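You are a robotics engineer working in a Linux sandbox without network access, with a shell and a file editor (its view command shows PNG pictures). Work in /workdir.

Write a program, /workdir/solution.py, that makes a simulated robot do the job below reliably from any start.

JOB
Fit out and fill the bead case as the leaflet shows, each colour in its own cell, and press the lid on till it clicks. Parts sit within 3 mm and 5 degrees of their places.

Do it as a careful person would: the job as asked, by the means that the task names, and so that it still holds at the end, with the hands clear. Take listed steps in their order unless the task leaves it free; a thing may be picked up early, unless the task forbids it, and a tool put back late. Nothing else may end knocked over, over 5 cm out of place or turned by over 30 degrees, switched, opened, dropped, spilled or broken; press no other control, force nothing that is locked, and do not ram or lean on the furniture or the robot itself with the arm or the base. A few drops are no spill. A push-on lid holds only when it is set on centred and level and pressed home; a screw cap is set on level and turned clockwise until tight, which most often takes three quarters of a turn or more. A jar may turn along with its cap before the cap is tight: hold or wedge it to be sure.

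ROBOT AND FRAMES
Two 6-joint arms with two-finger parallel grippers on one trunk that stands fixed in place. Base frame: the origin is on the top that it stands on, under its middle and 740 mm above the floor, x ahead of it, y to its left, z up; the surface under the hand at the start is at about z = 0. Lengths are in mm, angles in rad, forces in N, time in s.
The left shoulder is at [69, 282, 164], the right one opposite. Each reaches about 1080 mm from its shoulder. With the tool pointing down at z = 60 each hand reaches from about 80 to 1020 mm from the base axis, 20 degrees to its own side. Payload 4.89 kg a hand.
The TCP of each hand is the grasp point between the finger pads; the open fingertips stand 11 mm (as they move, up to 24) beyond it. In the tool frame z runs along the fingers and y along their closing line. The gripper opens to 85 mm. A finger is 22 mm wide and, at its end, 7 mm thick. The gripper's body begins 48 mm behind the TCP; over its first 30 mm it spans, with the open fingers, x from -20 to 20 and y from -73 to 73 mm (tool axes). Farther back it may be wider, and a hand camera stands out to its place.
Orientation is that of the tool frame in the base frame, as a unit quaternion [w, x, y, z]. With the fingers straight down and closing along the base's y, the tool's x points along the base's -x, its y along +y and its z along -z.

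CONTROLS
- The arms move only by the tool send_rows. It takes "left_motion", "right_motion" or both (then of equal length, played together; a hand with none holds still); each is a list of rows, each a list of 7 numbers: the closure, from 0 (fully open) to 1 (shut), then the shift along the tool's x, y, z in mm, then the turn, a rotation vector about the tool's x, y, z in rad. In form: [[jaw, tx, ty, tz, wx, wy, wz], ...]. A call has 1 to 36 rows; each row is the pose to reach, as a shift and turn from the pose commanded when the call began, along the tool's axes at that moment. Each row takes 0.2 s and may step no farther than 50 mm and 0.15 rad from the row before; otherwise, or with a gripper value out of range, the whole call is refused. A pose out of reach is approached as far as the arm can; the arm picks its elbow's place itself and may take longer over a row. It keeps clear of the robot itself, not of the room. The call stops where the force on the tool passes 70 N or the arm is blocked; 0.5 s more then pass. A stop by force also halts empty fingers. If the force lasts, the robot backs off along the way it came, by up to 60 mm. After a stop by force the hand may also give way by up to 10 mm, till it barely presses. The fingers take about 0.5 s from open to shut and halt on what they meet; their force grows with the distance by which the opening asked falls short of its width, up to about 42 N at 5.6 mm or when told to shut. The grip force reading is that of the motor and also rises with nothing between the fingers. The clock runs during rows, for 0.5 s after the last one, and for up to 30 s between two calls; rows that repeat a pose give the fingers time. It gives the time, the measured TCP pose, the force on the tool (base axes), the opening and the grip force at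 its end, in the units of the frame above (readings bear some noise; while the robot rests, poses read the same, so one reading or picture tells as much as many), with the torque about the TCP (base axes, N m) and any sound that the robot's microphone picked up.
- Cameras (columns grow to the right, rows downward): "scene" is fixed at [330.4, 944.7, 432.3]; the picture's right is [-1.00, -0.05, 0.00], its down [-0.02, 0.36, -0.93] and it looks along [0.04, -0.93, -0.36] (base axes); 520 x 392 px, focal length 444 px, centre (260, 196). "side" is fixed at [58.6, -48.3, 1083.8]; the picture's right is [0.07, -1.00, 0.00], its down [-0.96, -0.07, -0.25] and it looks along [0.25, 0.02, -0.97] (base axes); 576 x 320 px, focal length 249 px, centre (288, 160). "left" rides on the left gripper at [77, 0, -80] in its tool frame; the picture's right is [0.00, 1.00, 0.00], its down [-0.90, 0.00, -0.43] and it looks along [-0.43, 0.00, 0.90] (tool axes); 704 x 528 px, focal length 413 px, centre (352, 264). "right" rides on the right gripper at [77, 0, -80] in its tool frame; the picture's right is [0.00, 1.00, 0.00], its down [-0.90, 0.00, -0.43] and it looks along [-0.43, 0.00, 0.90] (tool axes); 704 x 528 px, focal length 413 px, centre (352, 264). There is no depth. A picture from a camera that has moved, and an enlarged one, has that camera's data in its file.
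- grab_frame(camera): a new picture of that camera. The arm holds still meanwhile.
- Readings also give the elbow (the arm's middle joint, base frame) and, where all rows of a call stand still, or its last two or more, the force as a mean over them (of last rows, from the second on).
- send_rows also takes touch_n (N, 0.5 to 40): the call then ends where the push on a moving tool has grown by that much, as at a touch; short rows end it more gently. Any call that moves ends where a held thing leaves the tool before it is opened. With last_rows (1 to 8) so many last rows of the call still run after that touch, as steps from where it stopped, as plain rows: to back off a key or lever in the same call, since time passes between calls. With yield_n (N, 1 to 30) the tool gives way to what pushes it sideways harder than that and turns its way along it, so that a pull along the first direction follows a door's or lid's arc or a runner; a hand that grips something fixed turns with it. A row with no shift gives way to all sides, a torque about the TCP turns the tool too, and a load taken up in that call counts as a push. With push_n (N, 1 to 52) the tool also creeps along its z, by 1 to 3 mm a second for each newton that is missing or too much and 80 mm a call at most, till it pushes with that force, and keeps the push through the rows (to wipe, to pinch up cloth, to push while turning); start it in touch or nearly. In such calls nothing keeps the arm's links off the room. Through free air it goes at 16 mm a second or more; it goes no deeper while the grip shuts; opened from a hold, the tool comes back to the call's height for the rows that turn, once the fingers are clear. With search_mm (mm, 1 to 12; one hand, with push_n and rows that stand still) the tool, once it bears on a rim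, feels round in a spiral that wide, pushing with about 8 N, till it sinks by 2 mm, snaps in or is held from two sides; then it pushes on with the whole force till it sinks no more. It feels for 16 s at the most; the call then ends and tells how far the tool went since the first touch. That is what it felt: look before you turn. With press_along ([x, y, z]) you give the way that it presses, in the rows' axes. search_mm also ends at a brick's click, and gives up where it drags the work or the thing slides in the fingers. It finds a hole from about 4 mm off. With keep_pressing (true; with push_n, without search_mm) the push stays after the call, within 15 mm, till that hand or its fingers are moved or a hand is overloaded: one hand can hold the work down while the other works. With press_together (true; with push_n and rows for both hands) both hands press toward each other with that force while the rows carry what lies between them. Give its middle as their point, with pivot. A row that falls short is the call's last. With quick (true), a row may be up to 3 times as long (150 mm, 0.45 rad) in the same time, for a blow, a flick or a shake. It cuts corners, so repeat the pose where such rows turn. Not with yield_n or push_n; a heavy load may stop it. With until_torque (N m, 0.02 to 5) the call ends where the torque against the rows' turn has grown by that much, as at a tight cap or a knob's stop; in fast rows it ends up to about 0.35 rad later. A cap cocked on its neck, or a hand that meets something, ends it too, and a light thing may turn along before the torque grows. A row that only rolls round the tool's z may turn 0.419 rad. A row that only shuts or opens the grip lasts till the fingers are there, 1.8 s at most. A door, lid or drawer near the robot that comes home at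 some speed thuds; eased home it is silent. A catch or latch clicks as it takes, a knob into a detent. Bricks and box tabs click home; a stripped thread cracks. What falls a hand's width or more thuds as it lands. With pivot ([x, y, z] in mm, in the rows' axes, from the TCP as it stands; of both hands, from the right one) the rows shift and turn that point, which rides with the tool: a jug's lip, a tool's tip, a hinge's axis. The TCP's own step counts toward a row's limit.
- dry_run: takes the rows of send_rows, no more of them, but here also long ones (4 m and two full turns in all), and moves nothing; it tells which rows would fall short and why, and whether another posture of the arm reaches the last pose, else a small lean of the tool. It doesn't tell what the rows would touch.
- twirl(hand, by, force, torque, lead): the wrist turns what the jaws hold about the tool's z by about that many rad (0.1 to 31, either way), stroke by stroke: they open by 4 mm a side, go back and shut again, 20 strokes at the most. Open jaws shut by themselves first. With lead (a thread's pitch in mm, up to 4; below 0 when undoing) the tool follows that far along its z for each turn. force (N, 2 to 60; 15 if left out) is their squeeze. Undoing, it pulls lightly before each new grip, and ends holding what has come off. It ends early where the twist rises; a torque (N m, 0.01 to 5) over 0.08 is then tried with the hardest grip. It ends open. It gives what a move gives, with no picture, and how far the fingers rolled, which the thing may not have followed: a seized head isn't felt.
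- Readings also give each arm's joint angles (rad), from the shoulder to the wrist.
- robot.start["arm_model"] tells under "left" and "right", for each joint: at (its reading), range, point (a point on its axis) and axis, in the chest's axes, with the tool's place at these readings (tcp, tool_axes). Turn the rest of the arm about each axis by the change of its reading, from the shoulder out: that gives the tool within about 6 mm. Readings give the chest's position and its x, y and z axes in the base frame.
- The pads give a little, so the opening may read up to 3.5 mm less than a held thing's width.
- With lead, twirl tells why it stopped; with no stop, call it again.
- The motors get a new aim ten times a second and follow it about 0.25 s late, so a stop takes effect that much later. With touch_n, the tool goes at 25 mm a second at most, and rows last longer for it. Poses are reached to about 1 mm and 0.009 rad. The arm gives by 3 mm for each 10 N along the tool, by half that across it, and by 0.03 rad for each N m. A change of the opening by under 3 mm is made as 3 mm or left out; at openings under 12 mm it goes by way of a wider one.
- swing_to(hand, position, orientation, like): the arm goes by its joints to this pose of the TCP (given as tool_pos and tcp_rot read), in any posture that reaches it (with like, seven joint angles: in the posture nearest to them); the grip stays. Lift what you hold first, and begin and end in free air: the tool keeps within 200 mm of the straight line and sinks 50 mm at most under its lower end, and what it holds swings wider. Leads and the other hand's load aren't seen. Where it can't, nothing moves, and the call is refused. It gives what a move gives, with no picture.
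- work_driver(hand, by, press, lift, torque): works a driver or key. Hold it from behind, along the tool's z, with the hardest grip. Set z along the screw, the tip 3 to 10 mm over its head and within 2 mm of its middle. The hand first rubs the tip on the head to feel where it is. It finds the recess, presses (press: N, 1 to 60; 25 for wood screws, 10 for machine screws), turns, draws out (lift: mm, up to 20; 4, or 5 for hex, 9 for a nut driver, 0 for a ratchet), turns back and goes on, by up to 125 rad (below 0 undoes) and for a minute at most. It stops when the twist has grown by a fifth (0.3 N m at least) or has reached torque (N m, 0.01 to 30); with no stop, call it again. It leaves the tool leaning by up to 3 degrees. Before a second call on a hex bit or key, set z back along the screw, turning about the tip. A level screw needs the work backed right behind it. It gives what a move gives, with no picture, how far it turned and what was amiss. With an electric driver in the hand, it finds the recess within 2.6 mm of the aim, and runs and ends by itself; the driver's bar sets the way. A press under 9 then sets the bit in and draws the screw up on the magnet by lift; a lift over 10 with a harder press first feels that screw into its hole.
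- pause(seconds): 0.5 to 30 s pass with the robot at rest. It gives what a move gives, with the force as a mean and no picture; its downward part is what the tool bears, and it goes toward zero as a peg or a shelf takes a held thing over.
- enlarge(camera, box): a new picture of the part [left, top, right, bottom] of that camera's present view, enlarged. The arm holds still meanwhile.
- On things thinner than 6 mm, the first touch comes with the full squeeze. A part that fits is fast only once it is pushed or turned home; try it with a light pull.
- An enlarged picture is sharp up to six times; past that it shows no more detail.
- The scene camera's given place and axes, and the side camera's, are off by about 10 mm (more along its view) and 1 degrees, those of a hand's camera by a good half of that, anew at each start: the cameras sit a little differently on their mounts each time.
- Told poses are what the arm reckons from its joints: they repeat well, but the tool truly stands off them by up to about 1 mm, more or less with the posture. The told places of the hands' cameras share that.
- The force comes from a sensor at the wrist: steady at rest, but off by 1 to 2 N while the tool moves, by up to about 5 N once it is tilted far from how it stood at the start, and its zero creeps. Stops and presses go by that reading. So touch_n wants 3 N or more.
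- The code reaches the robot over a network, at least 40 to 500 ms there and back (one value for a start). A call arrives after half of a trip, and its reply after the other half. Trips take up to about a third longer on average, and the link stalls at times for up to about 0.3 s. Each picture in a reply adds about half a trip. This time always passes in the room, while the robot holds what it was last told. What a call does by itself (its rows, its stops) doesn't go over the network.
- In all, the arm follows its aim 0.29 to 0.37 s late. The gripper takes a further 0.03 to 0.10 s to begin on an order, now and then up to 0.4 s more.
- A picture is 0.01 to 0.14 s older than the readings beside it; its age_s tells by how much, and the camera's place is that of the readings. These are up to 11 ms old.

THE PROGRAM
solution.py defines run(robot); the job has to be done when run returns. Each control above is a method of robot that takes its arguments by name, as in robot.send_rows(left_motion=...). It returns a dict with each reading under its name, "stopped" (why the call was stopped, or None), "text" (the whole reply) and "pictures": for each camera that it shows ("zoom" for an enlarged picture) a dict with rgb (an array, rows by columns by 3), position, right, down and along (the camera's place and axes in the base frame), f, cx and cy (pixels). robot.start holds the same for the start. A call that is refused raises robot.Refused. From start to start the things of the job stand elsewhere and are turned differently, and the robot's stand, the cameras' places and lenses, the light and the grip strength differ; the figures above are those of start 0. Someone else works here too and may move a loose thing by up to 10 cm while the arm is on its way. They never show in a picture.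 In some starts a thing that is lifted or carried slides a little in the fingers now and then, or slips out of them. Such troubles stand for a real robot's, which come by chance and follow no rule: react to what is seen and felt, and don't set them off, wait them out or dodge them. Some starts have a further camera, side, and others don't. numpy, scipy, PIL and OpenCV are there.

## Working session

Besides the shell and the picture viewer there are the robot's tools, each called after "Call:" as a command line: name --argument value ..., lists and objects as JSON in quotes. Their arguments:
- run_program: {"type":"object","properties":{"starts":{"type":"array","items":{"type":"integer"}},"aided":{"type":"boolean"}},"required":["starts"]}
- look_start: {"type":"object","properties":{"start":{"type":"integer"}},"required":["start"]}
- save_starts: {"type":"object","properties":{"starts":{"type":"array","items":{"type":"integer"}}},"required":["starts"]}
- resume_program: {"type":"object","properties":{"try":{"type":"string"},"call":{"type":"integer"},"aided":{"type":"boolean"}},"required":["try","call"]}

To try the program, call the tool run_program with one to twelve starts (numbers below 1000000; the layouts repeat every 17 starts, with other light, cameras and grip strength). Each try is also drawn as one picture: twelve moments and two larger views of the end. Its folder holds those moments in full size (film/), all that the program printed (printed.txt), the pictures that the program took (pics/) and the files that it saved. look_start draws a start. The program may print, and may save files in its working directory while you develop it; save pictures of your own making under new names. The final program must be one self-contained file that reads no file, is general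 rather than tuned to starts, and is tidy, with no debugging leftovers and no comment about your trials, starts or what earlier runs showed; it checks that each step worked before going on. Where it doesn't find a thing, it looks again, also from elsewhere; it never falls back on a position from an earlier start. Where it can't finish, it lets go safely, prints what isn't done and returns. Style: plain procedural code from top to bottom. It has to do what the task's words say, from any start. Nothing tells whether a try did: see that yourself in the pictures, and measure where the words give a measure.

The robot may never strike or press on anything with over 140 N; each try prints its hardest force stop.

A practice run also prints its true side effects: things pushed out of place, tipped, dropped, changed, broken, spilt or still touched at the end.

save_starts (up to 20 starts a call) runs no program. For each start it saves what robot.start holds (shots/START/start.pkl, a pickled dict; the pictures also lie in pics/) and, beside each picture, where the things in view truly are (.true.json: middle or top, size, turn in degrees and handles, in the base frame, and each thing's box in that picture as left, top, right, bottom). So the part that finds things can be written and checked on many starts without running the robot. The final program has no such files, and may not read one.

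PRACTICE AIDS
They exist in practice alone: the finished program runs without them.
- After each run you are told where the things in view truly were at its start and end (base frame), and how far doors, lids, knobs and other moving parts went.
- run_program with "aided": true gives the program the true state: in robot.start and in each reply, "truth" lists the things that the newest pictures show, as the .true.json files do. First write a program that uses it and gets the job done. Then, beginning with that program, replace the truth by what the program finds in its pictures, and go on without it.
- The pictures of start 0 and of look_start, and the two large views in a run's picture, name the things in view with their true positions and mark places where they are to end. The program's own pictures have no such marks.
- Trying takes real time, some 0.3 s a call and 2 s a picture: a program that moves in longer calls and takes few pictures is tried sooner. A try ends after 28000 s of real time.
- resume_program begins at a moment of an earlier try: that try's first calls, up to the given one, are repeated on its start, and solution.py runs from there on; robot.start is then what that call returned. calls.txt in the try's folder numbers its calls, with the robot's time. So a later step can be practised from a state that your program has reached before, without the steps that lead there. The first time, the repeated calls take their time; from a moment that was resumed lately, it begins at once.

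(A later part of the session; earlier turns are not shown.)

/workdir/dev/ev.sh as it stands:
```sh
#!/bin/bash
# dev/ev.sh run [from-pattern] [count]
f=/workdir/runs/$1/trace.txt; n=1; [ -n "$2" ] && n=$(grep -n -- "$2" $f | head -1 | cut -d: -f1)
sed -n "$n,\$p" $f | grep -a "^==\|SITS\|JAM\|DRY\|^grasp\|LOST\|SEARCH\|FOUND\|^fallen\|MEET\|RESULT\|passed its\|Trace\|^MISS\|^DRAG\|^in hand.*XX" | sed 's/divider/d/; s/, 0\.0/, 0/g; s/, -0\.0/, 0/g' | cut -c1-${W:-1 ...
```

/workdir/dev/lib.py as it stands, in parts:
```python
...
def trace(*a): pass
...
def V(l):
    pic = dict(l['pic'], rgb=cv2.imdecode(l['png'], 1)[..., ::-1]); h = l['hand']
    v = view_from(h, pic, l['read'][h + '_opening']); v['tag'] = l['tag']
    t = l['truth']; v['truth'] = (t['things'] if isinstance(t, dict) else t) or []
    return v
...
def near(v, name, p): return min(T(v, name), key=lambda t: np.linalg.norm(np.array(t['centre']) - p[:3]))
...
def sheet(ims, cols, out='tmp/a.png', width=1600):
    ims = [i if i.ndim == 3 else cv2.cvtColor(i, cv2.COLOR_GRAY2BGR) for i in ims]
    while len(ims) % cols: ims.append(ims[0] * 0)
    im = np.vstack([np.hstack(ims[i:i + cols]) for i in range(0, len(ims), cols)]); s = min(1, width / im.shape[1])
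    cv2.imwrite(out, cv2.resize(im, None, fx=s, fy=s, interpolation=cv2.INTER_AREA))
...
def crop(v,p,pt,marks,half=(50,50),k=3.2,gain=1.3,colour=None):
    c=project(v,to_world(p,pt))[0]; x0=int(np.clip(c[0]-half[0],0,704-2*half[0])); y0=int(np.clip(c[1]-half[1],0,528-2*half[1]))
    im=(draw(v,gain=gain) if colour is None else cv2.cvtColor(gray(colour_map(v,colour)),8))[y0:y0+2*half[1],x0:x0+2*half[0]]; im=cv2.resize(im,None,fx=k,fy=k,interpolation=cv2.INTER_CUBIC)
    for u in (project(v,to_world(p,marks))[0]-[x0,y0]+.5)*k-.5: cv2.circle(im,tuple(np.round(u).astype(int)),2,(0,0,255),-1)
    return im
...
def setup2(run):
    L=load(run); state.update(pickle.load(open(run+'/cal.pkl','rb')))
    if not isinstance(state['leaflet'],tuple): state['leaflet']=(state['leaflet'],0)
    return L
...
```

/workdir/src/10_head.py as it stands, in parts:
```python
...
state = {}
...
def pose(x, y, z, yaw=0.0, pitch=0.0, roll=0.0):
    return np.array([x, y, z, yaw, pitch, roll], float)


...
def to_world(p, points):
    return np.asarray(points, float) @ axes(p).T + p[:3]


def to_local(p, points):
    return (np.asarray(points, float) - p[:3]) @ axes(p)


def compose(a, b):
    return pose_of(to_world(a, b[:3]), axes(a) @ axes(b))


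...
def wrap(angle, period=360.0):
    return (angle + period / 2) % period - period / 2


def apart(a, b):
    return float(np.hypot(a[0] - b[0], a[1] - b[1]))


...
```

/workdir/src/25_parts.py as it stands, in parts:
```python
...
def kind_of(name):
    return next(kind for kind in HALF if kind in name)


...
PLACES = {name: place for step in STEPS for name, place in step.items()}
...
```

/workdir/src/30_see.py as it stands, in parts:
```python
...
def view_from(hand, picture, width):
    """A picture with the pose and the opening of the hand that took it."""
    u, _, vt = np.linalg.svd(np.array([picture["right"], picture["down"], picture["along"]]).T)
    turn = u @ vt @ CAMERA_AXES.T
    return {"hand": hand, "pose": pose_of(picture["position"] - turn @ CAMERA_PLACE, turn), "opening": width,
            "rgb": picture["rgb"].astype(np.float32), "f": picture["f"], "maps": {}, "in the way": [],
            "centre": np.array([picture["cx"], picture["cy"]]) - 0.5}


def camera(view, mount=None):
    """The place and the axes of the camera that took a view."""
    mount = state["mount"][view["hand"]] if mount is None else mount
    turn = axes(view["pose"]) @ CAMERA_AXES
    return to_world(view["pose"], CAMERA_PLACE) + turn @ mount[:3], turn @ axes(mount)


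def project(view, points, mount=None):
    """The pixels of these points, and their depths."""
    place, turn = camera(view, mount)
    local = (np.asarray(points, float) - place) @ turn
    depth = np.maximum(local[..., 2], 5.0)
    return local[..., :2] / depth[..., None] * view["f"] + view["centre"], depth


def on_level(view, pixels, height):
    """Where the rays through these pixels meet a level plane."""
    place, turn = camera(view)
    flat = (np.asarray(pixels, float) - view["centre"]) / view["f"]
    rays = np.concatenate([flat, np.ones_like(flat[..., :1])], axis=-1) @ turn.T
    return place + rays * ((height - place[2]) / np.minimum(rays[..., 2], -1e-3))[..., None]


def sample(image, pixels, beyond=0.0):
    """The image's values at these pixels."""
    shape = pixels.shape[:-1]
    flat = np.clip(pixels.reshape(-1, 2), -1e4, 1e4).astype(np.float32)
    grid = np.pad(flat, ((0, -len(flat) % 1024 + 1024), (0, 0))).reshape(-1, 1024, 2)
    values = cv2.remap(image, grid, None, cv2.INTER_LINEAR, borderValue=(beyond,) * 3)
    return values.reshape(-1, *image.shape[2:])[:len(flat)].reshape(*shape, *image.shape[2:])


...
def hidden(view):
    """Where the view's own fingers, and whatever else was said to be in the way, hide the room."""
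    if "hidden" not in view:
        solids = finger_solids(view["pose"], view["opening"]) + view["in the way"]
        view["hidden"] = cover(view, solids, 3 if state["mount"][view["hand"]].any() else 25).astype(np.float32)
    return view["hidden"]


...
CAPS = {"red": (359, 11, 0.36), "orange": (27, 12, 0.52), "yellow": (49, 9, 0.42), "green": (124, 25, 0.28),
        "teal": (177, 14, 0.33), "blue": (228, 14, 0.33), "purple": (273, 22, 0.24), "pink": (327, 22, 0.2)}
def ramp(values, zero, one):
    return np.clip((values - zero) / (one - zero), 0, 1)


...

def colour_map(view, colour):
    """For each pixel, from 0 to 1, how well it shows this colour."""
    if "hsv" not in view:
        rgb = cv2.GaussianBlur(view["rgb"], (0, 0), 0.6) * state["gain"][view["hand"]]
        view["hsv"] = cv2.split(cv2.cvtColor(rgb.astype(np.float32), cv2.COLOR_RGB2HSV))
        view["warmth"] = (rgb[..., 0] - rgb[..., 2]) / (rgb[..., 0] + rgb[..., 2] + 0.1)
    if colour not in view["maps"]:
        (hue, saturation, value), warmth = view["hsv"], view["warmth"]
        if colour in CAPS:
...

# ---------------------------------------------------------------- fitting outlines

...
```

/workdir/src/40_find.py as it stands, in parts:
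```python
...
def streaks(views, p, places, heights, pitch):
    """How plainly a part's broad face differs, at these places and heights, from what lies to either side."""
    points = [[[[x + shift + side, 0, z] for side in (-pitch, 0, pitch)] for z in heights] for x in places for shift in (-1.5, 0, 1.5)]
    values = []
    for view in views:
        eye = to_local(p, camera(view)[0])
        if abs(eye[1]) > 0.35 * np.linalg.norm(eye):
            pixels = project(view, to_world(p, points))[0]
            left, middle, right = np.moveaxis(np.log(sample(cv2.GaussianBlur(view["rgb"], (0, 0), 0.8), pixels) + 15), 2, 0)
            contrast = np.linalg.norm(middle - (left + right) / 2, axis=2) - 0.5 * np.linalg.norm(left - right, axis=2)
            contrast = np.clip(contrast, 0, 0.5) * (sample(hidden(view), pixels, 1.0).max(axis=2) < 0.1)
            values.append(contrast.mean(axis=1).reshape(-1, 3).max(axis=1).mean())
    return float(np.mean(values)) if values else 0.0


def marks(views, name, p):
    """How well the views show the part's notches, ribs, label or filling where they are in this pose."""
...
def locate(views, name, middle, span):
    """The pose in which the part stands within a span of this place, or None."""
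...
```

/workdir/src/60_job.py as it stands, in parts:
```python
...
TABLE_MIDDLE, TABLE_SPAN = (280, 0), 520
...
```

Call:
run_program --starts '[17,18,20,21,22,23,24,25,26,27]' --aided true

```text
start 17: the simulator could not run this start; take another

start 18: the simulator could not run this start; take another

start 20: the simulator could not run this start; take another

start 21: the simulator could not run this start; take another

start 22: the program ran to its end; ended at 1095 s after 672 calls; force stops 0; side effects: none; picture: runs/019_start22/film.png
truly, at the start (base frame, mm): bead case middle [271.0, 49.0, 26.0], turned -88.0 degrees; long divider middle [397.0, 315.0, 19.0], turned -92.0 degrees; long divider middle [364.0, 316.0, 19.0], turned -92.0 degrees; short divider middle [265.0, 319.0, 19.0], turned -92.0 degrees; short divider middle [298.0, 318.0, 19.0], turned -92.0 degrees; short divider middle [331.0, 317.0, 19.0], turned -92.0 degrees; bead pot middle [78.0, -157.0, 21.0], turned -91.0 degrees; bead pot middle [336.0, -92.0, 21.0], turned -5.0 degrees; bead pot middle [150.0, 240.0, 21.0], turned 93.0 degrees; bead pot middle [143.0, -70.0, 21.0], turned 109.0 degrees; bead pot middle [67.0, 280.0, 21.0], turned 88.0 degrees; bead pot middle [269.0, -171.0, 21.0], turned -56.0 degrees; bead pot middle [398.0, 116.0, 21.0], turned -112.0 degrees; bead pot middle [473.0, 388.0, 21.0], turned 148.0 degrees; clip box middle [135.0, 60.0, 20.0], turned 112.0 degrees; case lid middle [302.0, -319.0, 19.0], turned 177.0 degrees
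truly, at the end (base frame, mm): bead case middle [274.0, 46.0, 26.0], turned -87.0 degrees; long divider middle [291.0, 47.0, 19.0], turned -87.0 degrees; long divider middle [240.0, 44.0, 19.0], turned -87.0 degrees; short divider middle [289.0, 2.0, 19.0], turned 3.0 degrees; short divider middle [287.0, 47.0, 19.0], turned 3.0 degrees; short divider middle [285.0, 92.0, 19.0], turned 3.0 degrees; bead pot middle [312.0, 116.0, 25.0], turned -31.0 degrees; bead pot middle [314.0, 71.0, 25.0], turned 59.0 degrees; bead pot middle [317.0, 25.0, 25.0], turned 37.0 degrees; bead pot middle [320.0, -19.0, 25.0], turned -176.0 degrees; bead pot middle [262.0, 113.0, 25.0], turned 31.0 degrees; bead pot middle [265.0, 68.0, 25.0], turned 5.0 degrees; bead pot middle [267.0, 24.0, 25.0], turned 179.0 degrees; bead pot middle [270.0, -22.0, 25.0], turned 77.0 degrees; clip box middle [220.0, 43.0, 24.0], turned 93.0 degrees; case lid middle [274.0, 46.0, 63.0], turned -87.0 degrees
The case is filled and its lid is on.

start 23: the program ran to its end; ended at 1086 s after 693 calls; force stops 0; side effects: none; picture: runs/019_start23/film.png
truly, at the start (base frame, mm): bead case middle [346.0, 95.0, 26.0], turned -89.0 degrees; long divider middle [440.0, 296.0, 19.0], turned -106.0 degrees; long divider middle [409.0, 305.0, 19.0], turned -106.0 degrees; short divider middle [313.0, 332.0, 19.0], turned -106.0 degrees; short divider middle [345.0, 323.0, 19.0], turned -106.0 degrees; short divider middle [377.0, 314.0, 19.0], turned -106.0 degrees; bead pot middle [145.0, -143.0, 21.0], turned 123.0 degrees; bead pot middle [482.0, 98.0, 21.0], turned -153.0 degrees; bead pot middle [276.0, -108.0, 21.0], turned 179.0 degrees; bead pot middle [156.0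, -250.0, 21.0], turned -87.0 degrees; bead pot middle [190.0, 314.0, 21.0], turned 156.0 degrees; bead pot middle [471.0, 170.0, 21.0], turned 36.0 degrees; bead pot middle [390.0, -74.0, 21.0], turned 27.0 degrees; bead pot middle [252.0, 435.0, 21.0], turned -114.0 degrees; clip box middle [159.0, 65.0, 20.0], turned -44.0 degrees; case lid middle [395.0, -252.0, 19.0], turned -85.0 degrees
truly, at the end (base frame, mm): bead case middle [347.0, 92.0, 26.0], turned -89.0 degrees; long divider middle [365.0, 92.0, 19.0], turned -89.0 degrees; long divider middle [314.0, 91.0, 19.0], turned -89.0 degrees; short divider middle [362.0, 47.0, 19.0], turned 1.0 degrees; short divider middle [361.0, 92.0, 19.0], turned 1.0 degrees; short divider middle [360.0, 137.0, 19.0], turned 1.0 degrees; bead pot middle [390.0, 160.0, 25.0], turned -168.0 degrees; bead pot middle [389.0, 115.0, 25.0], turned 147.0 degrees; bead pot middle [390.0, 70.0, 25.0], turned 123.0 degrees; bead pot middle [391.0, 24.0, 25.0], turned -28.0 degrees; bead pot middle [339.0, 160.0, 25.0], turned 92.0 degrees; bead pot middle [339.0, 114.0, 25.0], turned -23.0 degrees; bead pot middle [340.0, 69.0, 25.0], turned -32.0 degrees; bead pot middle [341.0, 24.0, 25.0], turned 148.0 degrees; clip box middle [293.0, 91.0, 24.0], turned -90.0 degrees; case lid middle [348.0, 92.0, 63.0], turned -89.0 degrees
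The case is filled and its lid is on.

start 24: the program ran to its end; ended at 919 s after 648 calls; force stops 0; side effects: none; picture: runs/019_start24/film.png
truly, at the start (base frame, mm): bead case middle [305.0, 49.0, 26.0], turned 81.0 degrees; long divider middle [451.0, 271.0, 19.0], turned -85.0 degrees; long divider middle [418.0, 269.0, 19.0], turned -85.0 degrees; short divider middle [320.0, 260.0, 19.0], turned -85.0 degrees; short divider middle [353.0, 263.0, 19.0], turned -85.0 degrees; short divider middle [386.0, 266.0, 19.0], turned -85.0 degrees; bead pot middle [102.0, 30.0, 21.0], turned 85.0 degrees; bead pot middle [169.0, 80.0, 21.0], turned -164.0 degrees; bead pot middle [437.0, 99.0, 21.0], turned -120.0 degrees; bead pot middle [128.0, -166.0, 21.0], turned -134.0 degrees; bead pot middle [223.0, 305.0, 21.0], turned -1.0 degrees; bead pot middle [397.0, -99.0, 21.0], turned 168.0 degrees; bead pot middle [20.0, 176.0, 21.0], turned 1.0 degrees; bead pot middle [166.0, 243.0, 21.0], turned -33.0 degrees; clip box middle [253.0, -93.0, 20.0], turned -2.0 degrees; case lid middle [369.0, -244.0, 19.0], turned 95.0 degrees
truly, at the end (base frame, mm): bead case middle [305.0, 50.0, 26.0], turned 81.0 degrees; long divider middle [287.0, 53.0, 19.0], turned -99.0 degrees; long divider middle [338.0, 45.0, 19.0], turned -99.0 degrees; short divider middle [298.0, 97.0, 19.0], turned 171.0 degrees; short divider middle [291.0, 52.0, 19.0], turned 171.0 degrees; short divider middle [284.0, 8.0, 19.0], turned 171.0 degrees; bead pot middle [251.0, -11.0, 25.0], turned 2.0 degrees; bead pot middle [259.0, 34.0, 25.0], turned 127.0 degrees; bead pot middle [266.0, 78.0, 25.0], turned 169.0 degrees; bead pot middle [273.0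, 121.0, 25.0], turned -85.0 degrees; bead pot middle [302.0, -19.0, 25.0], turned -70.0 degrees; bead pot middle [309.0, 27.0, 25.0], turned -143.0 degrees; bead pot middle [316.0, 71.0, 25.0], turned -68.0 degrees; bead pot middle [323.0, 116.0, 25.0], turned -101.0 degrees; clip box middle [358.0, 41.0, 24.0], turned 81.0 degrees; case lid middle [304.0, 50.0, 63.0], turned 81.0 degrees
The case is filled and its lid is on.

start 25: the program ran to its end; ended at 958 s after 586 calls; force stops 0; side effects: none; picture: runs/019_start25/film.png
truly, at the start (base frame, mm): bead case middle [340.0, 25.0, 26.0], turned 83.0 degrees; long divider middle [483.0, 314.0, 19.0], turned -96.0 degrees; long divider middle [451.0, 317.0, 19.0], turned -96.0 degrees; short divider middle [352.0, 327.0, 19.0], turned -96.0 degrees; short divider middle [385.0, 324.0, 19.0], turned -96.0 degrees; short divider middle [418.0, 321.0, 19.0], turned -96.0 degrees; bead pot middle [114.0, -145.0, 21.0], turned -50.0 degrees; bead pot middle [141.0, 97.0, 21.0], turned -90.0 degrees; bead pot middle [102.0, 9.0, 21.0], turned -41.0 degrees; bead pot middle [116.0, -66.0, 21.0], turned -10.0 degrees; bead pot middle [285.0, 316.0, 21.0], turned -171.0 degrees; bead pot middle [470.0, 72.0, 21.0], turned -153.0 degrees; bead pot middle [407.0, 184.0, 21.0], turned 153.0 degrees; bead pot middle [351.0, 451.0, 21.0], turned -73.0 degrees; clip box middle [175.0, 302.0, 20.0], turned -97.0 degrees; case lid middle [379.0, -239.0, 19.0], turned -102.0 degrees
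truly, at the end (base frame, mm): bead case middle [339.0, 24.0, 26.0], turned 83.0 degrees; long divider middle [322.0, 26.0, 19.0], turned -97.0 degrees; long divider middle [372.0, 19.0, 19.0], turned -97.0 degrees; short divider middle [331.0, 70.0, 19.0], turned 172.0 degrees; short divider middle [325.0, 26.0, 19.0], turned 172.0 degrees; short divider middle [319.0, -19.0, 19.0], turned 173.0 degrees; bead pot middle [287.0, -38.0, 25.0], turned 4.0 degrees; bead pot middle [293.0, 7.0, 25.0], turned -154.0 degrees; bead pot middle [298.0, 51.0, 25.0], turned -109.0 degrees; bead pot middle [304.0, 96.0, 25.0], turned -91.0 degrees; bead pot middle [338.0, -45.0, 25.0], turned 120.0 degrees; bead pot middle [344.0, 0.0, 25.0], turned 136.0 degrees; bead pot middle [350.0, 45.0, 25.0], turned 85.0 degrees; bead pot middle [356.0, 90.0, 25.0], turned -140.0 degrees; clip box middle [392.0, 16.0, 24.0], turned -98.0 degrees; case lid middle [338.0, 24.0, 63.0], turned -97.0 degrees
The case is filled and its lid is on.

start 26: the program ran to its end; ended at 1054 s after 593 calls; force stops 0; side effects: none; picture: runs/019_start26/film.png
truly, at the start (base frame, mm): bead case middle [343.0, -38.0, 26.0], turned -86.0 degrees; long divider middle [481.0, 142.0, 19.0], turned -91.0 degrees; long divider middle [448.0, 143.0, 19.0], turned -91.0 degrees; short divider middle [349.0, 144.0, 19.0], turned -91.0 degrees; short divider middle [382.0, 144.0, 19.0], turned -91.0 degrees; short divider middle [415.0, 143.0, 19.0], turned -91.0 degrees; bead pot middle [160.0, -265.0, 21.0], turned -158.0 degrees; bead pot middle [435.0, -186.0, 21.0], turned -132.0 degrees; bead pot middle [468.0, -81.0, 21.0], turned -161.0 degrees; bead pot middle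 [315.0, -192.0, 21.0], turned -170.0 degrees; bead pot middle [185.0, 222.0, 21.0], turned 66.0 degrees; bead pot middle [137.0, 15.0, 21.0], turned 8.0 degrees; bead pot middle [310.0, 243.0, 21.0], turned -48.0 degrees; bead pot middle [114.0, 278.0, 21.0], turned -91.0 degrees; clip box middle [235.0, -73.0, 20.0], turned 92.0 degrees; case lid middle [361.0, -344.0, 19.0], turned 79.0 degrees
truly, at the end (base frame, mm): bead case middle [343.0, -40.0, 26.0], turned -86.0 degrees; long divider middle [360.0, -39.0, 19.0], turned -86.0 degrees; long divider middle [310.0, -43.0, 19.0], turned -86.0 degrees; short divider middle [360.0, -84.0, 19.0], turned 5.0 degrees; short divider middle [357.0, -39.0, 19.0], turned 5.0 degrees; short divider middle [353.0, 6.0, 19.0], turned 5.0 degrees; bead pot middle [383.0, 31.0, 25.0], turned -97.0 degrees; bead pot middle [384.0, -16.0, 25.0], turned -73.0 degrees; bead pot middle [388.0, -59.0, 25.0], turned -97.0 degrees; bead pot middle [391.0, -105.0, 25.0], turned -97.0 degrees; bead pot middle [331.0, 26.0, 25.0], turned 23.0 degrees; bead pot middle [333.0, -19.0, 25.0], turned -50.0 degrees; bead pot middle [337.0, -63.0, 25.0], turned -104.0 degrees; bead pot middle [340.0, -108.0, 25.0], turned -143.0 degrees; clip box middle [288.0, -43.0, 24.0], turned 94.0 degrees; case lid middle [343.0, -40.0, 63.0], turned 94.0 degrees
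The case is filled and its lid is on.

start 27: the simulator could not run this start; take another
```

```bash
cd /workdir; ls runs | grep 019; for d in runs/019_*; do echo "$d: $(ls $d | tr '\n' ' ')"; done; for s in 22 23 24 25 26; do echo "--- $s"; W=110 dev/ev.sh 019_start$s "" 300 | grep -v "^==\|^grasp\|SITS"; done
```

```text
019_start17
019_start18
019_start20
019_start21
019_start22
019_start23
019_start24
019_start25
019_start26
019_start27
runs/019_start17: pics printed.txt solution.py trace.txt 
runs/019_start18: pics printed.txt solution.py trace.txt 
runs/019_start20: pics printed.txt solution.py trace.txt 
runs/019_start21: pics printed.txt solution.py trace.txt 
runs/019_start22: cal.pkl calls.txt film film.png log.pkl pics printed.txt solution.py trace.txt 
runs/019_start23: cal.pkl calls.txt film film.png log.pkl pics printed.txt solution.py trace.txt 
runs/019_start24: cal.pkl calls.txt film film.png log.pkl pics printed.txt solution.py trace.txt 
runs/019_start25: cal.pkl calls.txt film film.png log.pkl pics printed.txt solution.py trace.txt 
runs/019_start26: cal.pkl calls.txt film film.png log.pkl pics printed.txt solution.py trace.txt 
runs/019_start27: pics printed.txt solution.py trace.txt 
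--- 22
JAM short d 2 False
JAM short d 2 False
JAM short d 2 False
JAM short d 3 False
JAM short d 3 False
--- 23
LOST red pot [142.7, -140.5, 118.0, -60.3, -0.1, 0.1]
SEARCH red pot [142.8, -140.5, 82.3, -0.3, -0.1, -0.1]
fallen red pot 0.74 [111.7, -140.9, 18.1, -81.1, 79.8, 102.2]
fallen red pot 0.69 [80.9, -139.9, 18.2, 161.8, 88.9, 162.7]
FOUND red pot [111.2, -140.3, 17.0, 178.6, 90.0, 0] | true [0.2, 1.7, 0] yaw -88.6 tilt 88
--- 24
--- 25
DRY [389.0, 18.0, 141.9, -187.3, -15.0, 0] [422.9, 319.9, 124.7, 174.1, -15.0, 0] (row 36: joint 6 at its end 
DRY [389.0, 18.0, 141.9, -187.3, -15.0, 0] [422.9, 319.9, 124.7, 174.1, -15.0, 0] (row 36: joint 6 at its end 
DRY [389.0, 18.0, 141.9, -187.3, -15.0, 0] [422.9, 319.9, 124.7, 174.1, -15.0, 0] (row 36: joint 6 at its end 
DRY [389.0, 18.0, 141.9, -187.3, -15.0, 0] [422.9, 319.9, 124.7, 174.1, -15.0, 0] (row 36: joint 6 at its end 
DRY [389.0, 18.0, 141.9, -187.3, -15.0, 0] [422.9, 319.9, 124.7, 174.1, -15.0, 0] (row 36: joint 6 at its end 
--- 26
```

```bash
cd /workdir; for s in 17 18 20 21 27; do echo "--- $s"; cat runs/019_start$s/printed.txt | tail -5; ls runs/019_start$s/pics | wc -l; wc -l runs/019_start$s/trace.txt; tail -4 runs/019_start$s/trace.txt | cut -c1-200; ls -la --time-style=full-iso runs/019_start$s/trace.txt runs/019_start$s/solution.py | cut -c30-; done; for s in 22 23 24 25 26; do ls -la --time-style=full-iso runs/019_start$s/trace.txt runs/019_start$s/solution.py| cut -c30-; done
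```

```text
--- 17
52
59 runs/019_start17/trace.txt
found rack [390.1, 321.0, 6.0, 96.5, -0.0, 0.0]
found long divider 1 [433.5, 324.0, 19.0, 96.5, -0.0, 0.0]
found long divider 2 [466.4, 327.2, 19.0, 96.5, -0.0, 0.0]
found short divider 1 [400.4, 321.4, 19.0, -83.9, -0.0, 0.0]
8 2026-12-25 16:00:26.252837225 +0000 runs/019_start17/solution.py
8 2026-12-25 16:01:37.105951743 +0000 runs/019_start17/trace.txt
--- 18
52
57 runs/019_start18/trace.txt
calibrated left [0.3, -2.0, 0.8, 0.2, 0.2, 0.1] 0.95 [370.5, 51.9, 26.0, 95.7, 0.0, 0.0]
leaflet (533, 45)
found rack [389.3, 277.2, 6.0, 74.8, -0.0, 0.0]
found long divider 1 [418.8, 267.7, 19.0, 74.9, -0.0, 0.0]
8 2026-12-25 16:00:26.414647736 +0000 runs/019_start18/solution.py
6 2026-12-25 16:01:34.462288630 +0000 runs/019_start18/trace.txt
--- 20
52
57 runs/019_start20/trace.txt
calibrated left [-2.6, 0.8, -5.4, 0.2, 0.2, 0.2] 0.97 [344.9, -23.5, 26.0, 83.2, 0.0, 0.0]
leaflet (530, 9)
found rack [379.8, 263.2, 6.0, 66.2, -0.0, 0.0]
found long divider 1 [407.6, 249.2, 19.0, 66.1, -0.0, 0.0]
8 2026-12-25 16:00:25.982272862 +0000 runs/019_start20/solution.py
5 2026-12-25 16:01:35.549951686 +0000 runs/019_start20/trace.txt
--- 21
52
57 runs/019_start21/trace.txt
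calibrated left [2.8, -4.9, 1.1, -0.5, 0.3, 0.1] 0.94 [334.5, 82.1, 26.0, 89.6, 0.0, 0.0]
leaflet (515, 66)
found rack [388.2, 298.1, 6.0, 87.4, -0.0, 0.0]
found long divider 1 [431.3, 294.5, 19.0, 86.9, -0.0, 0.0]
8 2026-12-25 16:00:25.411613046 +0000 runs/019_start21/solution.py
8 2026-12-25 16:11:21.173973090 +0000 runs/019_start21/trace.txt
--- 27
52
53 runs/019_start27/trace.txt
  pic 20 look_from>learn_the_table left
    88.3 l [329.5, 14.9, 188.7, 46.0, 5.6, 0.0] err [0.5, -0.3, 0.6] F [0.3, -0.4, 0.0] op 85.3 0.1
    90.0 l [327.2, 30.9, 192.2, 70.0, 0.0, 0.0] err [0.1, -0.0, 0.0] F [0.2, -0.2, -0.1] op 85.3 0.2
  pic 21 look_from>learn_the_table left
8 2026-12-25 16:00:38.542648553 +0000 runs/019_start27/solution.py
4 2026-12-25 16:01:37.409951754 +0000 runs/019_start27/trace.txt
8 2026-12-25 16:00:40.467490428 +0000 runs/019_start22/solution.py
9 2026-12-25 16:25:42.510004571 +0000 runs/019_start22/trace.txt
8 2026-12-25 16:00:53.447967644 +0000 runs/019_start23/solution.py
6 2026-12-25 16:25:58.290005148 +0000 runs/019_start23/trace.txt
8 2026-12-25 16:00:41.271530630 +0000 runs/019_start24/solution.py
6 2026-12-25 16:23:30.041999729 +0000 runs/019_start24/trace.txt
8 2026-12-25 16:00:53.777009735 +0000 runs/019_start25/solution.py
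4 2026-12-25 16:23:32.441999817 +0000 runs/019_start25/trace.txt
8 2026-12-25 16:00:40.785986089 +0000 runs/019_start26/solution.py
7 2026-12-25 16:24:20.618001578 +0000 runs/019_start26/trace.txt
```

```bash
cd /workdir; dmesg 2>/dev/null | grep -i "out of memory\|killed process" | cut -c1-200 | tail; sed -n '/== short divider 2/,/== short divider 3/p' runs/019_start22/trace.txt | grep -a -v "^   " | cut -c1-170 | head -40
```

```text
== short divider 2
  pic 39 look_at>examine left
  pic 40 look_at>examine left
part short divider 2 [1.3, -0.7, 0.0] 0.42 0.88 | true [0.9, 0.5, 0.0] yaw -0.5 tilt 0
grasp short divider 2 left put in 24 [297.9, 295.6, 42.8, 88.5, -0.0, 0.0]
  pic 41 close_on>take left
part short divider 2 [-1.3, 0.5, 0.0] -0.03 0.58 | true [2.2, -0.0, 0.0] yaw -0.4 tilt 0
  pic 42 close_on>take left
part short divider 2 [-0.7, -0.2, 0.0] 0.15 0.62 | true [2.6, 0.2, 0.0] yaw -0.6 tilt 0
  pic 43 line_up>put_in left
in hand [0.4, -0.6, 1.7] [0.0, -0.5, 0.0] 0.7 | true [2.9, 0.2, 0.3] yaw 0.3 tilt 0
case [-0.1, 0.0, 0.0, 0.0, 0.0, 0.0] 0.99
lowered 14.76
JAM short divider 2 False
  pic 44 line_up>put_in left
in hand [1.2, -0.5, 1.2] [0.1, -0.3, 0.0] 0.82 | true [3.1, 0.3, -0.1] yaw 0.3 tilt 0
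case [1.0, 0.0, 0.0, -0.0, 0.0, 0.0] 0.98
lowered 14.66
JAM short divider 2 False
  pic 45 line_up>put_in left
in hand [2.2, 1.5, 1.9] [0.1, 0.7, 0.0] 0.8 | true [-2.9, -0.4, -0.2] yaw 0.0 tilt 0
case [0.8, -0.4, 0.0, 0.1, 0.0, 0.0] 0.81
lowered 13.97
JAM short divider 2 False
  pic 46 line_up>put_in left
in hand [2.5, 1.4, 0.5] [0.0, -0.2, 0.0] 0.89 | true [-3.7, -0.4, 0.5] yaw 0.0 tilt 2
case [0.5, 0.2, 0.0, 0.0, 0.0, 0.0] 0.75
lowered 0.27
  pic 47 check>put_in left
  pic 48 look_at>check>put_in left
case [-1.9, 0.3, 0.0, -0.1, 0.0, 0.0] 0.95
SITS short divider 2 [0.3, -0.5, 0.8, -0.1, -0.1, 0.0] 0.65 | true [0.4, 0.3, 0.0] yaw -1.0 tilt 0
== short divider 3
```

```bash
cd /workdir; cat > tmp/u13.py <<'EOF'
import re,glob,numpy as np
np.set_printoptions(suppress=True,precision=1,linewidth=200)
for f in sorted(glob.glob('/workdir/runs/01[79]_*/trace.txt')):
    t=open(f).read()
    for sec in t.split('== ')[1:]:
        n=sec.split('\n')[0]
        if 'divider' not in n: continue
        parts=re.findall(r'part \w+ divider \d \[(.*?)\] \S+ \S+ \| true \[(.*?)\]',sec); ih=re.findall(r'in hand \[(.*?)\] \[.*?\] (\S+) \| true \[(.*?)\]',sec)
        print(f.split('/')[3][2:],n[0],n[-1],' '.join(f"{a.split(',')[0]}>{b.split(',')[0]}" for a,b in parts[:3]),'| hand',' '.join(f"{a.split(',')[0]}({s})>{b.split(',')[0]}" for a,s,b in ih[:1]),'JAM'*sec.count('JAM'))
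EOF
python tmp/u13.py
```

```text
7_start1 l 1 2.9>1.7 2.1>1.5 | hand -1.6(0.99)>3.4 
7_start1 l 2 2.5>1.1 2.0>0.6 | hand -1.2(0.99)>2.2 
7_start1 s 1 -2.1>-1.3 -0.1>-1.2 -0.4>-0.8 | hand -1.1(0.99)>-0.7 
7_start1 s 2 1.3>1.6 -0.1>-1.6 -0.5>-1.1 | hand  
7_start1 s 3 -1.2>-1.3 0.6>-1.9 -0.0>-1.9 | hand -2.3(0.96)>-2.4 
7_start1 s 2  | hand  
7_start1 s 2  | hand  
7_start14 l 1 0.1>0.9 -0.2>1.1 | hand -0.9(0.98)>1.7 
7_start14 l 2 -0.2>0.7 0.4>0.3 | hand 0.3(0.99)>0.5 
7_start14 s 1 -0.1>-0.9 0.1>-1.0 -0.5>-0.5 | hand -0.8(0.91)>-0.6 
7_start14 s 2 -0.2>-0.5 -0.3>-0.2 0.1>-0.3 | hand -0.3(0.92)>-0.4 
7_start14 s 3 0.1>-1.0 0.4>-1.4 -0.7>-0.7 | hand -0.4(0.9)>-1.0 
7_start16 l 1 0.8>1.3 0.3>1.0 | hand -0.1(0.96)>0.9 
7_start16 l 2 1.4>0.6 0.3>0.7 | hand -0.8(1.0)>1.8 
7_start16 s 1 -0.4>-1.2 0.2>-1.4 0.1>-1.4 | hand -0.8(0.94)>-1.0 
7_start16 s 2 -0.2>-0.7 0.6>-1.3 -0.6>-0.7 | hand -0.9(0.93)>-0.5 
7_start16 s 3 -0.5>-1.0 0.2>-1.2 0.5>-1.8 | hand -1.1(0.95)>-0.8 
7_start2 l 1 1.6>0.6 0.6>0.6 | hand -0.7(0.95)>1.9 
7_start2 l 2 2.0>1.2 1.0>1.1 | hand -0.2(0.96)>0.9 
7_start2 s 1 -1.0>-0.3 0.6>-0.9 -0.6>-0.3 | hand -0.4(0.98)>-0.4 
7_start2 s 2 -0.9>-0.9 -0.0>-0.9 0.1>-1.0 | hand -0.5(0.96)>-1.1 
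7_start2 s 3 -1.4>-0.8 0.6>-1.3 -0.1>-1.3 | hand -0.9(0.94)>-1.1 
9_start22 l 1 3.3>0.9 2.4>0.7 | hand -1.3(0.92)>2.2 
9_start22 l 2 1.9>1.0 1.1>0.8 | hand -0.4(0.91)>1.7 
9_start22 s 1 1.1>0.8 -0.2>-0.6 0.4>-1.0 | hand -2.2(0.88)>-1.8 
9_start22 s 2 1.3>0.9 -1.3>2.2 -0.7>2.6 | hand 0.4(0.7)>2.9 JAMJAMJAM
9_start22 s 3 0.8>1.1 -1.1>2.2 1.6>0.5 | hand 0.0(0.0)>1.5 JAMJAM
9_start23 l 1 1.3>-0.4 0.5>-0.6 | hand -1.5(0.9)>-0.5 
9_start23 l 2 1.9>-1.1 0.6>-0.8 | hand 0.0(0.59)>-0.3 
9_start23 s 1 0.8>-0.5 -0.1>0.6 -0.4>1.0 | hand -0.0(0.6)>1.7 
9_start23 s 2 1.1>-0.8 -0.6>1.4 -0.2>1.6 | hand -2.5(0.53)>0.7 
9_start23 s 3 0.6>-1.0 -0.6>1.6 0.3>1.3 | hand -2.6(0.61)>0.3 
9_start24 l 1 -0.7>0.3 0.5>-0.2 | hand -2.2(1.0)>0.4 
9_start24 l 2 1.8>-0.5 1.0>-0.7 | hand -0.4(1.0)>-1.5 
9_start24 s 1 -0.5>0.6 -0.3>1.0 0.7>0.2 | hand 0.5(0.96)>-0.1 
9_start24 s 2 -0.9>1.1 -0.1>1.2 0.1>1.1 | hand -0.1(1.0)>0.7 
9_start24 s 3 -0.6>0.2 -0.2>0.4 0.5>-0.1 | hand 0.9(0.95)>-0.7 
9_start25 l 1 2.7>-0.1 1.8>-0.2 | hand -1.1(0.97)>1.5 
9_start25 l 2 2.0>-0.5 0.8>-0.4 | hand -0.0(1.0)>0.1 
9_start25 s 1 0.5>-0.2 -0.0>0.2 -0.1>0.3 | hand -0.8(0.95)>-0.2 
9_start25 s 2 1.5>0.3 -0.1>-0.2 0.2>-0.4 | hand 0.6(0.92)>-0.9 
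9_start25 s 3 1.8>-0.6 -0.4>0.9 0.3>0.6 | hand -1.8(0.94)>1.6 
9_start26 l 1 1.4>1.0 1.1>0.3 | hand 0.1(0.9)>0.9 
9_start26 l 2 1.1>1.6 0.7>1.1 | hand -1.2(0.92)>2.0 
9_start26 s 1 -1.1>-0.4 0.1>-0.5 -0.3>-0.3 | hand -1.0(0.92)>-1.2 
9_start26 s 2 -1.3>-0.7 0.2>-1.0 -0.2>-0.7 | hand -0.6(0.91)>-0.8 
9_start26 s 3 -1.1>-0.1 -0.0>-0.1 0.1>-0.2 | hand -0.5(0.96)>-0.9 
```

```bash
cd /workdir; cat > tmp/u14.py <<'EOF'
exec(open('/workdir/dev/lib.py').read())
turns=[pose(0,0,0),pose(0,0,0,180),pose(0,0,0,0,0,180),pose(0,0,0,180,0,180)]
ims=[]
for run in sorted(glob.glob('runs/019_start2[2-6]')):
    L=setup2(run)
    idx=[i for i,l in enumerate(L) if l['tag'].startswith('look_at>examine')]; k=0
    for i in idx:
        if i+1 in idx and i-1 not in idx:
            k+=1; vs=[V(L[i]),V(L[i+1])]; n=f'short divider {k}'; p=L[i+2]['things'][n]
            print(run[5:],k,np.array([marks(vs,n,compose(p,t)) for t in turns]),round(wrap(near(vs[0],'short divider',p)['yaw']-p[3])),[to_local(p,camera(v)[0]).round().tolist() for v in vs])
            if '22' in run: ims+=[crop(v,p,[0,0,0],[[x,0,-9] for x in (-47.2,4)],half=(140,70),k=2.5) for v in vs]
sheet(ims,2)
EOF
python tmp/u14.py
```

```text
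019_start22 1 [0.19 0.02 0.01 0.  ] 0 [[9.0, 40.0, 200.0], [-4.0, -109.0, 173.0]]
019_start22 2 [0. 0. 0. 0.] 180 [[-9.0, -41.0, 200.0], [4.0, 43.0, 199.0]]
019_start22 3 [0. 0. 0. 0.] -180 [[-8.0, -42.0, 199.0], [5.0, 41.0, 198.0]]
019_start23 1 [0.31 0.04 0.03 0.01] 0 [[6.0, 97.0, 161.0], [-6.0, -99.0, 161.0]]
019_start23 2 [0.31 0.03 0.04 0.02] 0 [[8.0, 98.0, 161.0], [-5.0, -97.0, 161.0]]
019_start23 3 [0.31 0.02 0.03 0.01] 0 [[7.0, 99.0, 162.0], [-7.0, -96.0, 162.0]]
019_start24 1 [0.2  0.02 0.04 0.02] 0 [[1.0, -107.0, 166.0], [-0.0, 46.0, 193.0]]
019_start24 2 [0.2  0.03 0.05 0.04] 0 [[1.0, -106.0, 167.0], [-0.0, 46.0, 193.0]]
019_start24 3 [0.17 0.02 0.05 0.02] 0 [[1.0, -106.0, 168.0], [1.0, 46.0, 194.0]]
019_start25 1 [0.15 0.03 0.03 0.02] 0 [[-1.0, 43.0, 183.0], [1.0, -101.0, 157.0]]
019_start25 2 [0.29 0.03 0.04 0.03] 0 [[0.0, 103.0, 156.0], [2.0, -100.0, 157.0]]
019_start25 3 [0.34 0.04 0.04 0.02] 0 [[0.0, 104.0, 158.0], [4.0, -100.0, 156.0]]
019_start26 1 [0.33 0.03 0.05 0.03] 0 [[-2.0, -105.0, 167.0], [5.0, 104.0, 166.0]]
019_start26 2 [0.33 0.02 0.05 0.04] 0 [[-1.0, -105.0, 167.0], [6.0, 105.0, 167.0]]
019_start26 3 [0.34 0.03 0.05 0.04] 0 [[-3.0, -105.0, 167.0], [6.0, 104.0, 166.0]]
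```

View /workdir/tmp/a.png

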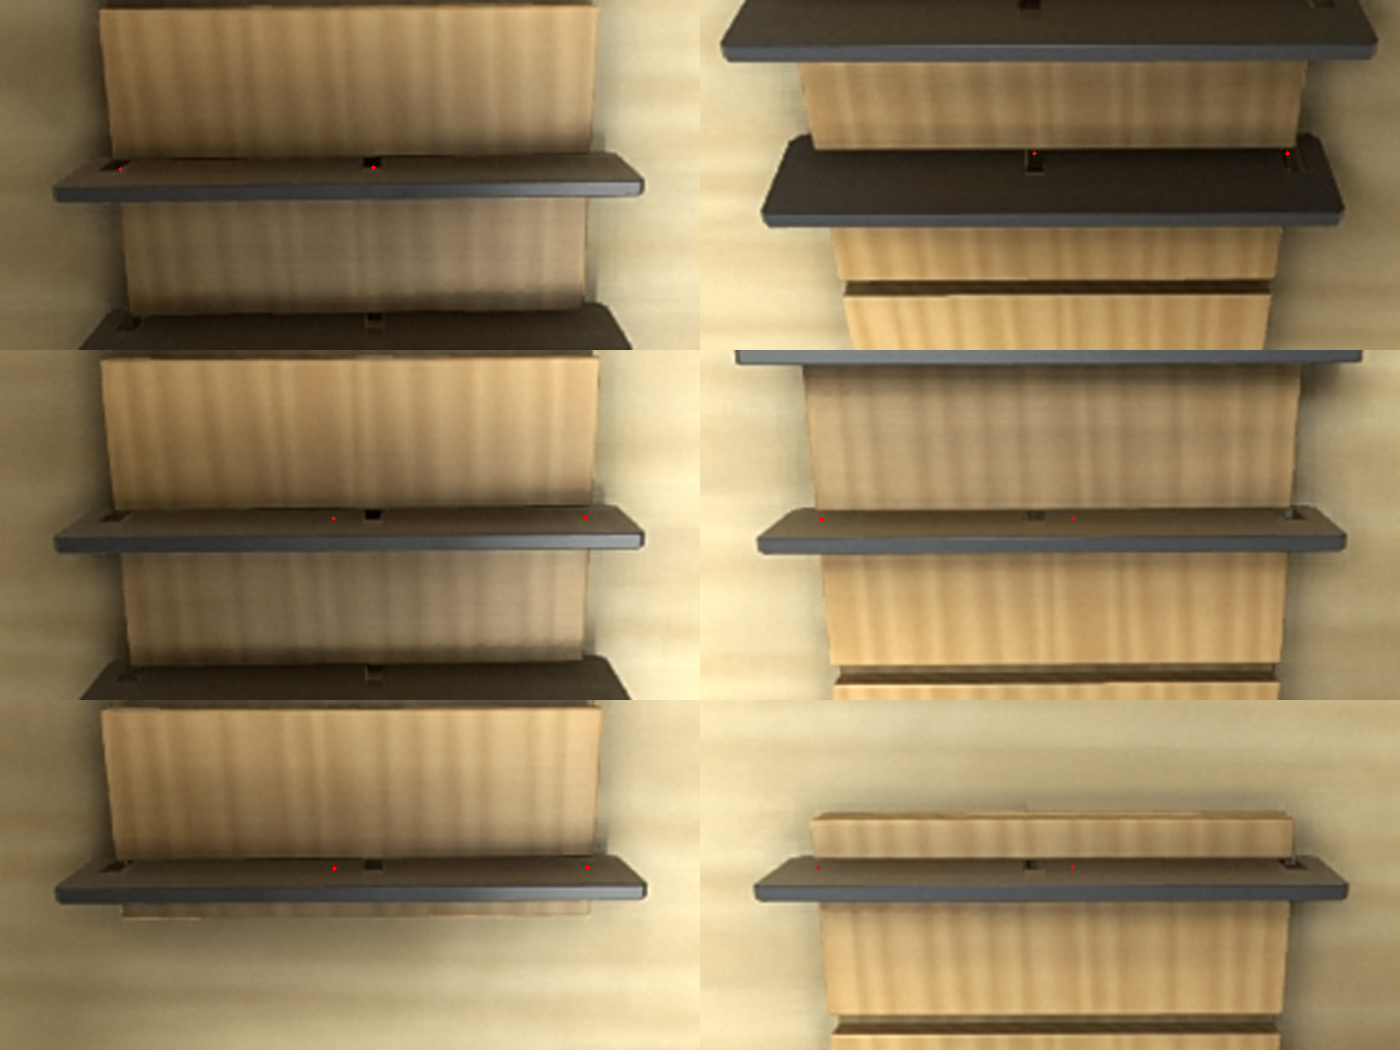

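```bash
cd /workdir; cp -r src src_v19; python - <<'EOF'
def sub(path, pairs):
    s=open(path).read()
    for a,b in pairs:
        assert s.count(a)==1,(path,s.count(a),a)
        s=s.replace(a,b)
    open(path,'w').write(s)
def between(path,a,b):
    s=open(path).read(); return s[s.index(a):s.index(b)] if b else s[s.index(a):]

# ---- memory
sub('src/30_see.py',[
('"rgb": picture["rgb"].astype(np.float32),','"rgb": np.ascontiguousarray(picture["rgb"]),'),
(between('src/30_see.py','def on_level','def sample'),''),
('''    return values.reshape(-1, *image.shape[2:])[:len(flat)].reshape(*shape, *image.shape[2:])''',
 '''    return values.reshape(-1, *image.shape[2:])[:len(flat)].reshape(*shape, *image.shape[2:]).astype(np.float32)'''),
('''3 if state["mount"][view["hand"]].any() else 25).astype(np.float32)''','''3 if state["mount"][view["hand"]].any() else 25)'''),
(between('src/30_see.py','def colour_map','# ---------------------------------------------------------------- fitting'),
'''def likeness(rgb, colour):
    """For each pixel of a balanced picture, from 0 to 1, how well it shows this colour."""
    hue, saturation, value = cv2.split(cv2.cvtColor(rgb, cv2.COLOR_RGB2HSV))
    warmth = (rgb[..., 0] - rgb[..., 2]) / (rgb[..., 0] + rgb[..., 2] + 0.1)
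    if colour in CAPS:
        middle, spread, pale = CAPS[colour]
        tinted = ramp(saturation, pale - 0.05, pale + 0.08) * ramp(value, 0.12, 0.22)
        return ramp(np.abs(wrap(hue - middle)), spread + 2, spread - 3) * tinted
    if colour == "case":
        return ramp(warmth, 0.05, -0.16)
    if colour == "not rim":
        return 1 - ramp(warmth, 0.0, -0.25) * ramp(np.log(value + 0.02), -1.1, 0.2)
    if colour == "veiled case":
        return ramp(warmth, 0.06, -0.04)
    if colour == "handle":
        return ramp(warmth, -0.06, -0.26) * ramp(np.abs(hue - 196), 26, 16)
    if colour == "white":
        return ramp(np.abs(warmth - 0.02), 0.2, 0.02) * ramp(value, 0.2, 0.75) * ramp(value, -2.0, 1.4)
    if colour == "bright":
        return ramp(saturation, 0.22, 0.1) * ramp(value, 0.7, 1.35)
    if colour == "rack":
        return ramp(warmth, 0.16, 0.32) * ramp(saturation, 0.75, 0.6)
    if colour == "grey":
        return ramp(np.abs(warmth), 0.2, 0.04) * ramp(value, 1.15, 0.6)
    if colour == "dark":
        return ramp(np.log(value + 0.02), 0.0, -1.6)
    light = np.log(value + 0.05)
    return ramp(cv2.GaussianBlur(np.abs(light - cv2.GaussianBlur(light, (0, 0), 2)), (0, 0), 1.5), 0.01, 0.08)


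def colour_map(view, colour):
    """How well each pixel of a view shows a colour; "busy" stands for fine detail."""
    if colour not in view["maps"]:
        rgb = cv2.GaussianBlur(view["rgb"].astype(np.float32), (0, 0), 0.6) * state["gain"][view["hand"]]
        view["maps"] = dict([*view["maps"].items(), (colour, likeness(rgb, colour).astype(np.float32))][-2:])
    return view["maps"][colour]


'''),
])
sub('src/40_find.py',[
('''    points = [[[[x + shift + side, 0, z] for side in (-pitch, 0, pitch)] for z in heights] for x in places for shift in (-1.5, 0, 1.5)]
''','''    points = np.array([[[[x + shift + side, 0, z] for side in (-pitch, 0, pitch)] for z in heights]
                       for x in places for shift in (-1.5, 0, 1.5)])
'''),
('''        if abs(eye[1]) > 0.35 * np.linalg.norm(eye):
            pixels = project(view, to_world(p, points))[0]
''','''        if abs(eye[1]) > 0.15 * np.linalg.norm(eye):
            pixels = project(view, to_world(p, points + [0, 1.5 * np.sign(eye[1]), 0]))[0]
'''),
])
EOF
cat > tmp/u15.py <<'EOF'
exec(open('/workdir/dev/lib.py').read())
import resource
turns=[pose(0,0,0),pose(0,0,0,180),pose(0,0,0,0,0,180),pose(0,0,0,180,0,180)]
for run in sorted(glob.glob('runs/019_start2[2-5]')):
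    L=setup2(run); out=[]
    idx=[i for i,l in enumerate(L) if l['tag'].startswith('look_at>examine')]; k=0
    for i in idx:
        if i+1 in idx and i-1 not in idx:
            k+=1; vs=[V(L[i]),V(L[i+1])]; n=f'short divider {k}'; p=L[i+2]['things'][n]
            out.append((np.array([marks(vs,n,compose(p,t)) for t in turns])*100).round().astype(int).tolist())
    idx=[i for i,l in enumerate(L) if l['tag'].startswith('look_at>check')]
    for i,n in zip(idx,PLACES):
        vs=[V(L[i-1]),V(L[i])]; p=compose(L[i]['things']['case'],PLACES[n]); out.append((n[0],(np.array([marks(vs,n,compose(p,t)) for t in turns])*100).round().astype(int).tolist()))
    print(run[5:],*out)
vs=[V(l) for l in L[:22]]; print(vs[0]['rgb'].dtype); t=time.time(); state['things']={'case':L[22]['things']['case']}
for n in ['rack',*PLACES]:
    p=locate(vs,n,TABLE_MIDDLE,TABLE_SPAN); state['things'][n]=p; print(n,p, np.round(min(apart(p,q) for m,q in L[22]['things'].items() if kind_of(m)==kind_of(n)),2))
print(time.time()-t, resource.getrusage(0).ru_maxrss/1e3)
EOF
python tmp/u15.py
```

```text
019_start22 [30, 4, 2, 0] [1, 26, 1, 3] [0, 27, 0, 2] ('l', [45, 45, 1, 1]) ('l', [37, 37, 2, 2]) ('s', [25, 14, 50, 18]) ('s', [37, 15, 38, 16]) ('s', [25, 8, 50, 14])
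019_start23 [23, 10, 3, 1] [24, 9, 6, 2] [23, 7, 5, 1] ('l', [45, 45, 1, 1]) ('l', [44, 44, 2, 2]) ('s', [25, 11, 49, 11]) ('s', [44, 6, 50, 4]) ('s', [33, 7, 50, 8])
019_start24 [22, 3, 5, 2] [25, 3, 4, 3] [30, 2, 5, 2] ('l', [50, 50, 2, 2]) ('l', [50, 50, 9, 9]) ('s', [25, 14, 50, 18]) ('s', [26, 12, 50, 17]) ('s', [25, 7, 50, 11])
019_start25 [24, 3, 3, 1] [25, 5, 4, 3] [26, 4, 4, 1] ('l', [49, 49, 2, 2]) ('l', [50, 50, 7, 7]) ('s', [25, 18, 50, 18]) ('s', [25, 13, 50, 15]) ('s', [25, 11, 50, 12])
uint8
rack [406.03 322.05   6.    84.3   -0.     0.  ] 0.0
long divider 1 [481.83 311.52  19.    84.03  -0.     0.  ] 0.0
long divider 2 [449.04 315.62  19.    84.16  -0.     0.  ] 0.0
short divider 1 [383.52 323.06  19.   -95.63  -0.     0.  ] 0.01
short divider 2 [350.75 326.48  19.    84.15  -0.     0.  ] 0.0
short divider 3 [416.34 320.59  19.   -95.92  -0.     0.  ] 0.01
red pot [ 112.91 -144.24   21.      0.2    -0.      0.  ] 0.0
orange pot [140.73  97.52  21.     0.01  -0.     0.  ] 0.0
yellow pot [100.75   8.74  21.    -0.08  -0.     0.  ] 0.0
green pot [114.87 -65.86  21.     1.2   -0.     0.  ] 0.0
teal pot [283.61 316.14  21.     2.08  -0.     0.  ] 0.0
blue pot [469.17  72.09  21.     3.76  -0.     0.  ] 0.0
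purple pot [405.64 184.19  21.     1.58  -0.     0.  ] 0.0
pink pot [350.09 451.54  21.     0.11  -0.     0.  ] 0.01
clip box [173.28 301.25  20.    82.89  -0.     0.  ] 0.0
lid [ 378.04 -238.24   19.     77.87   -0.      0.  ] 0.0
12.364315748214722 382.972
```

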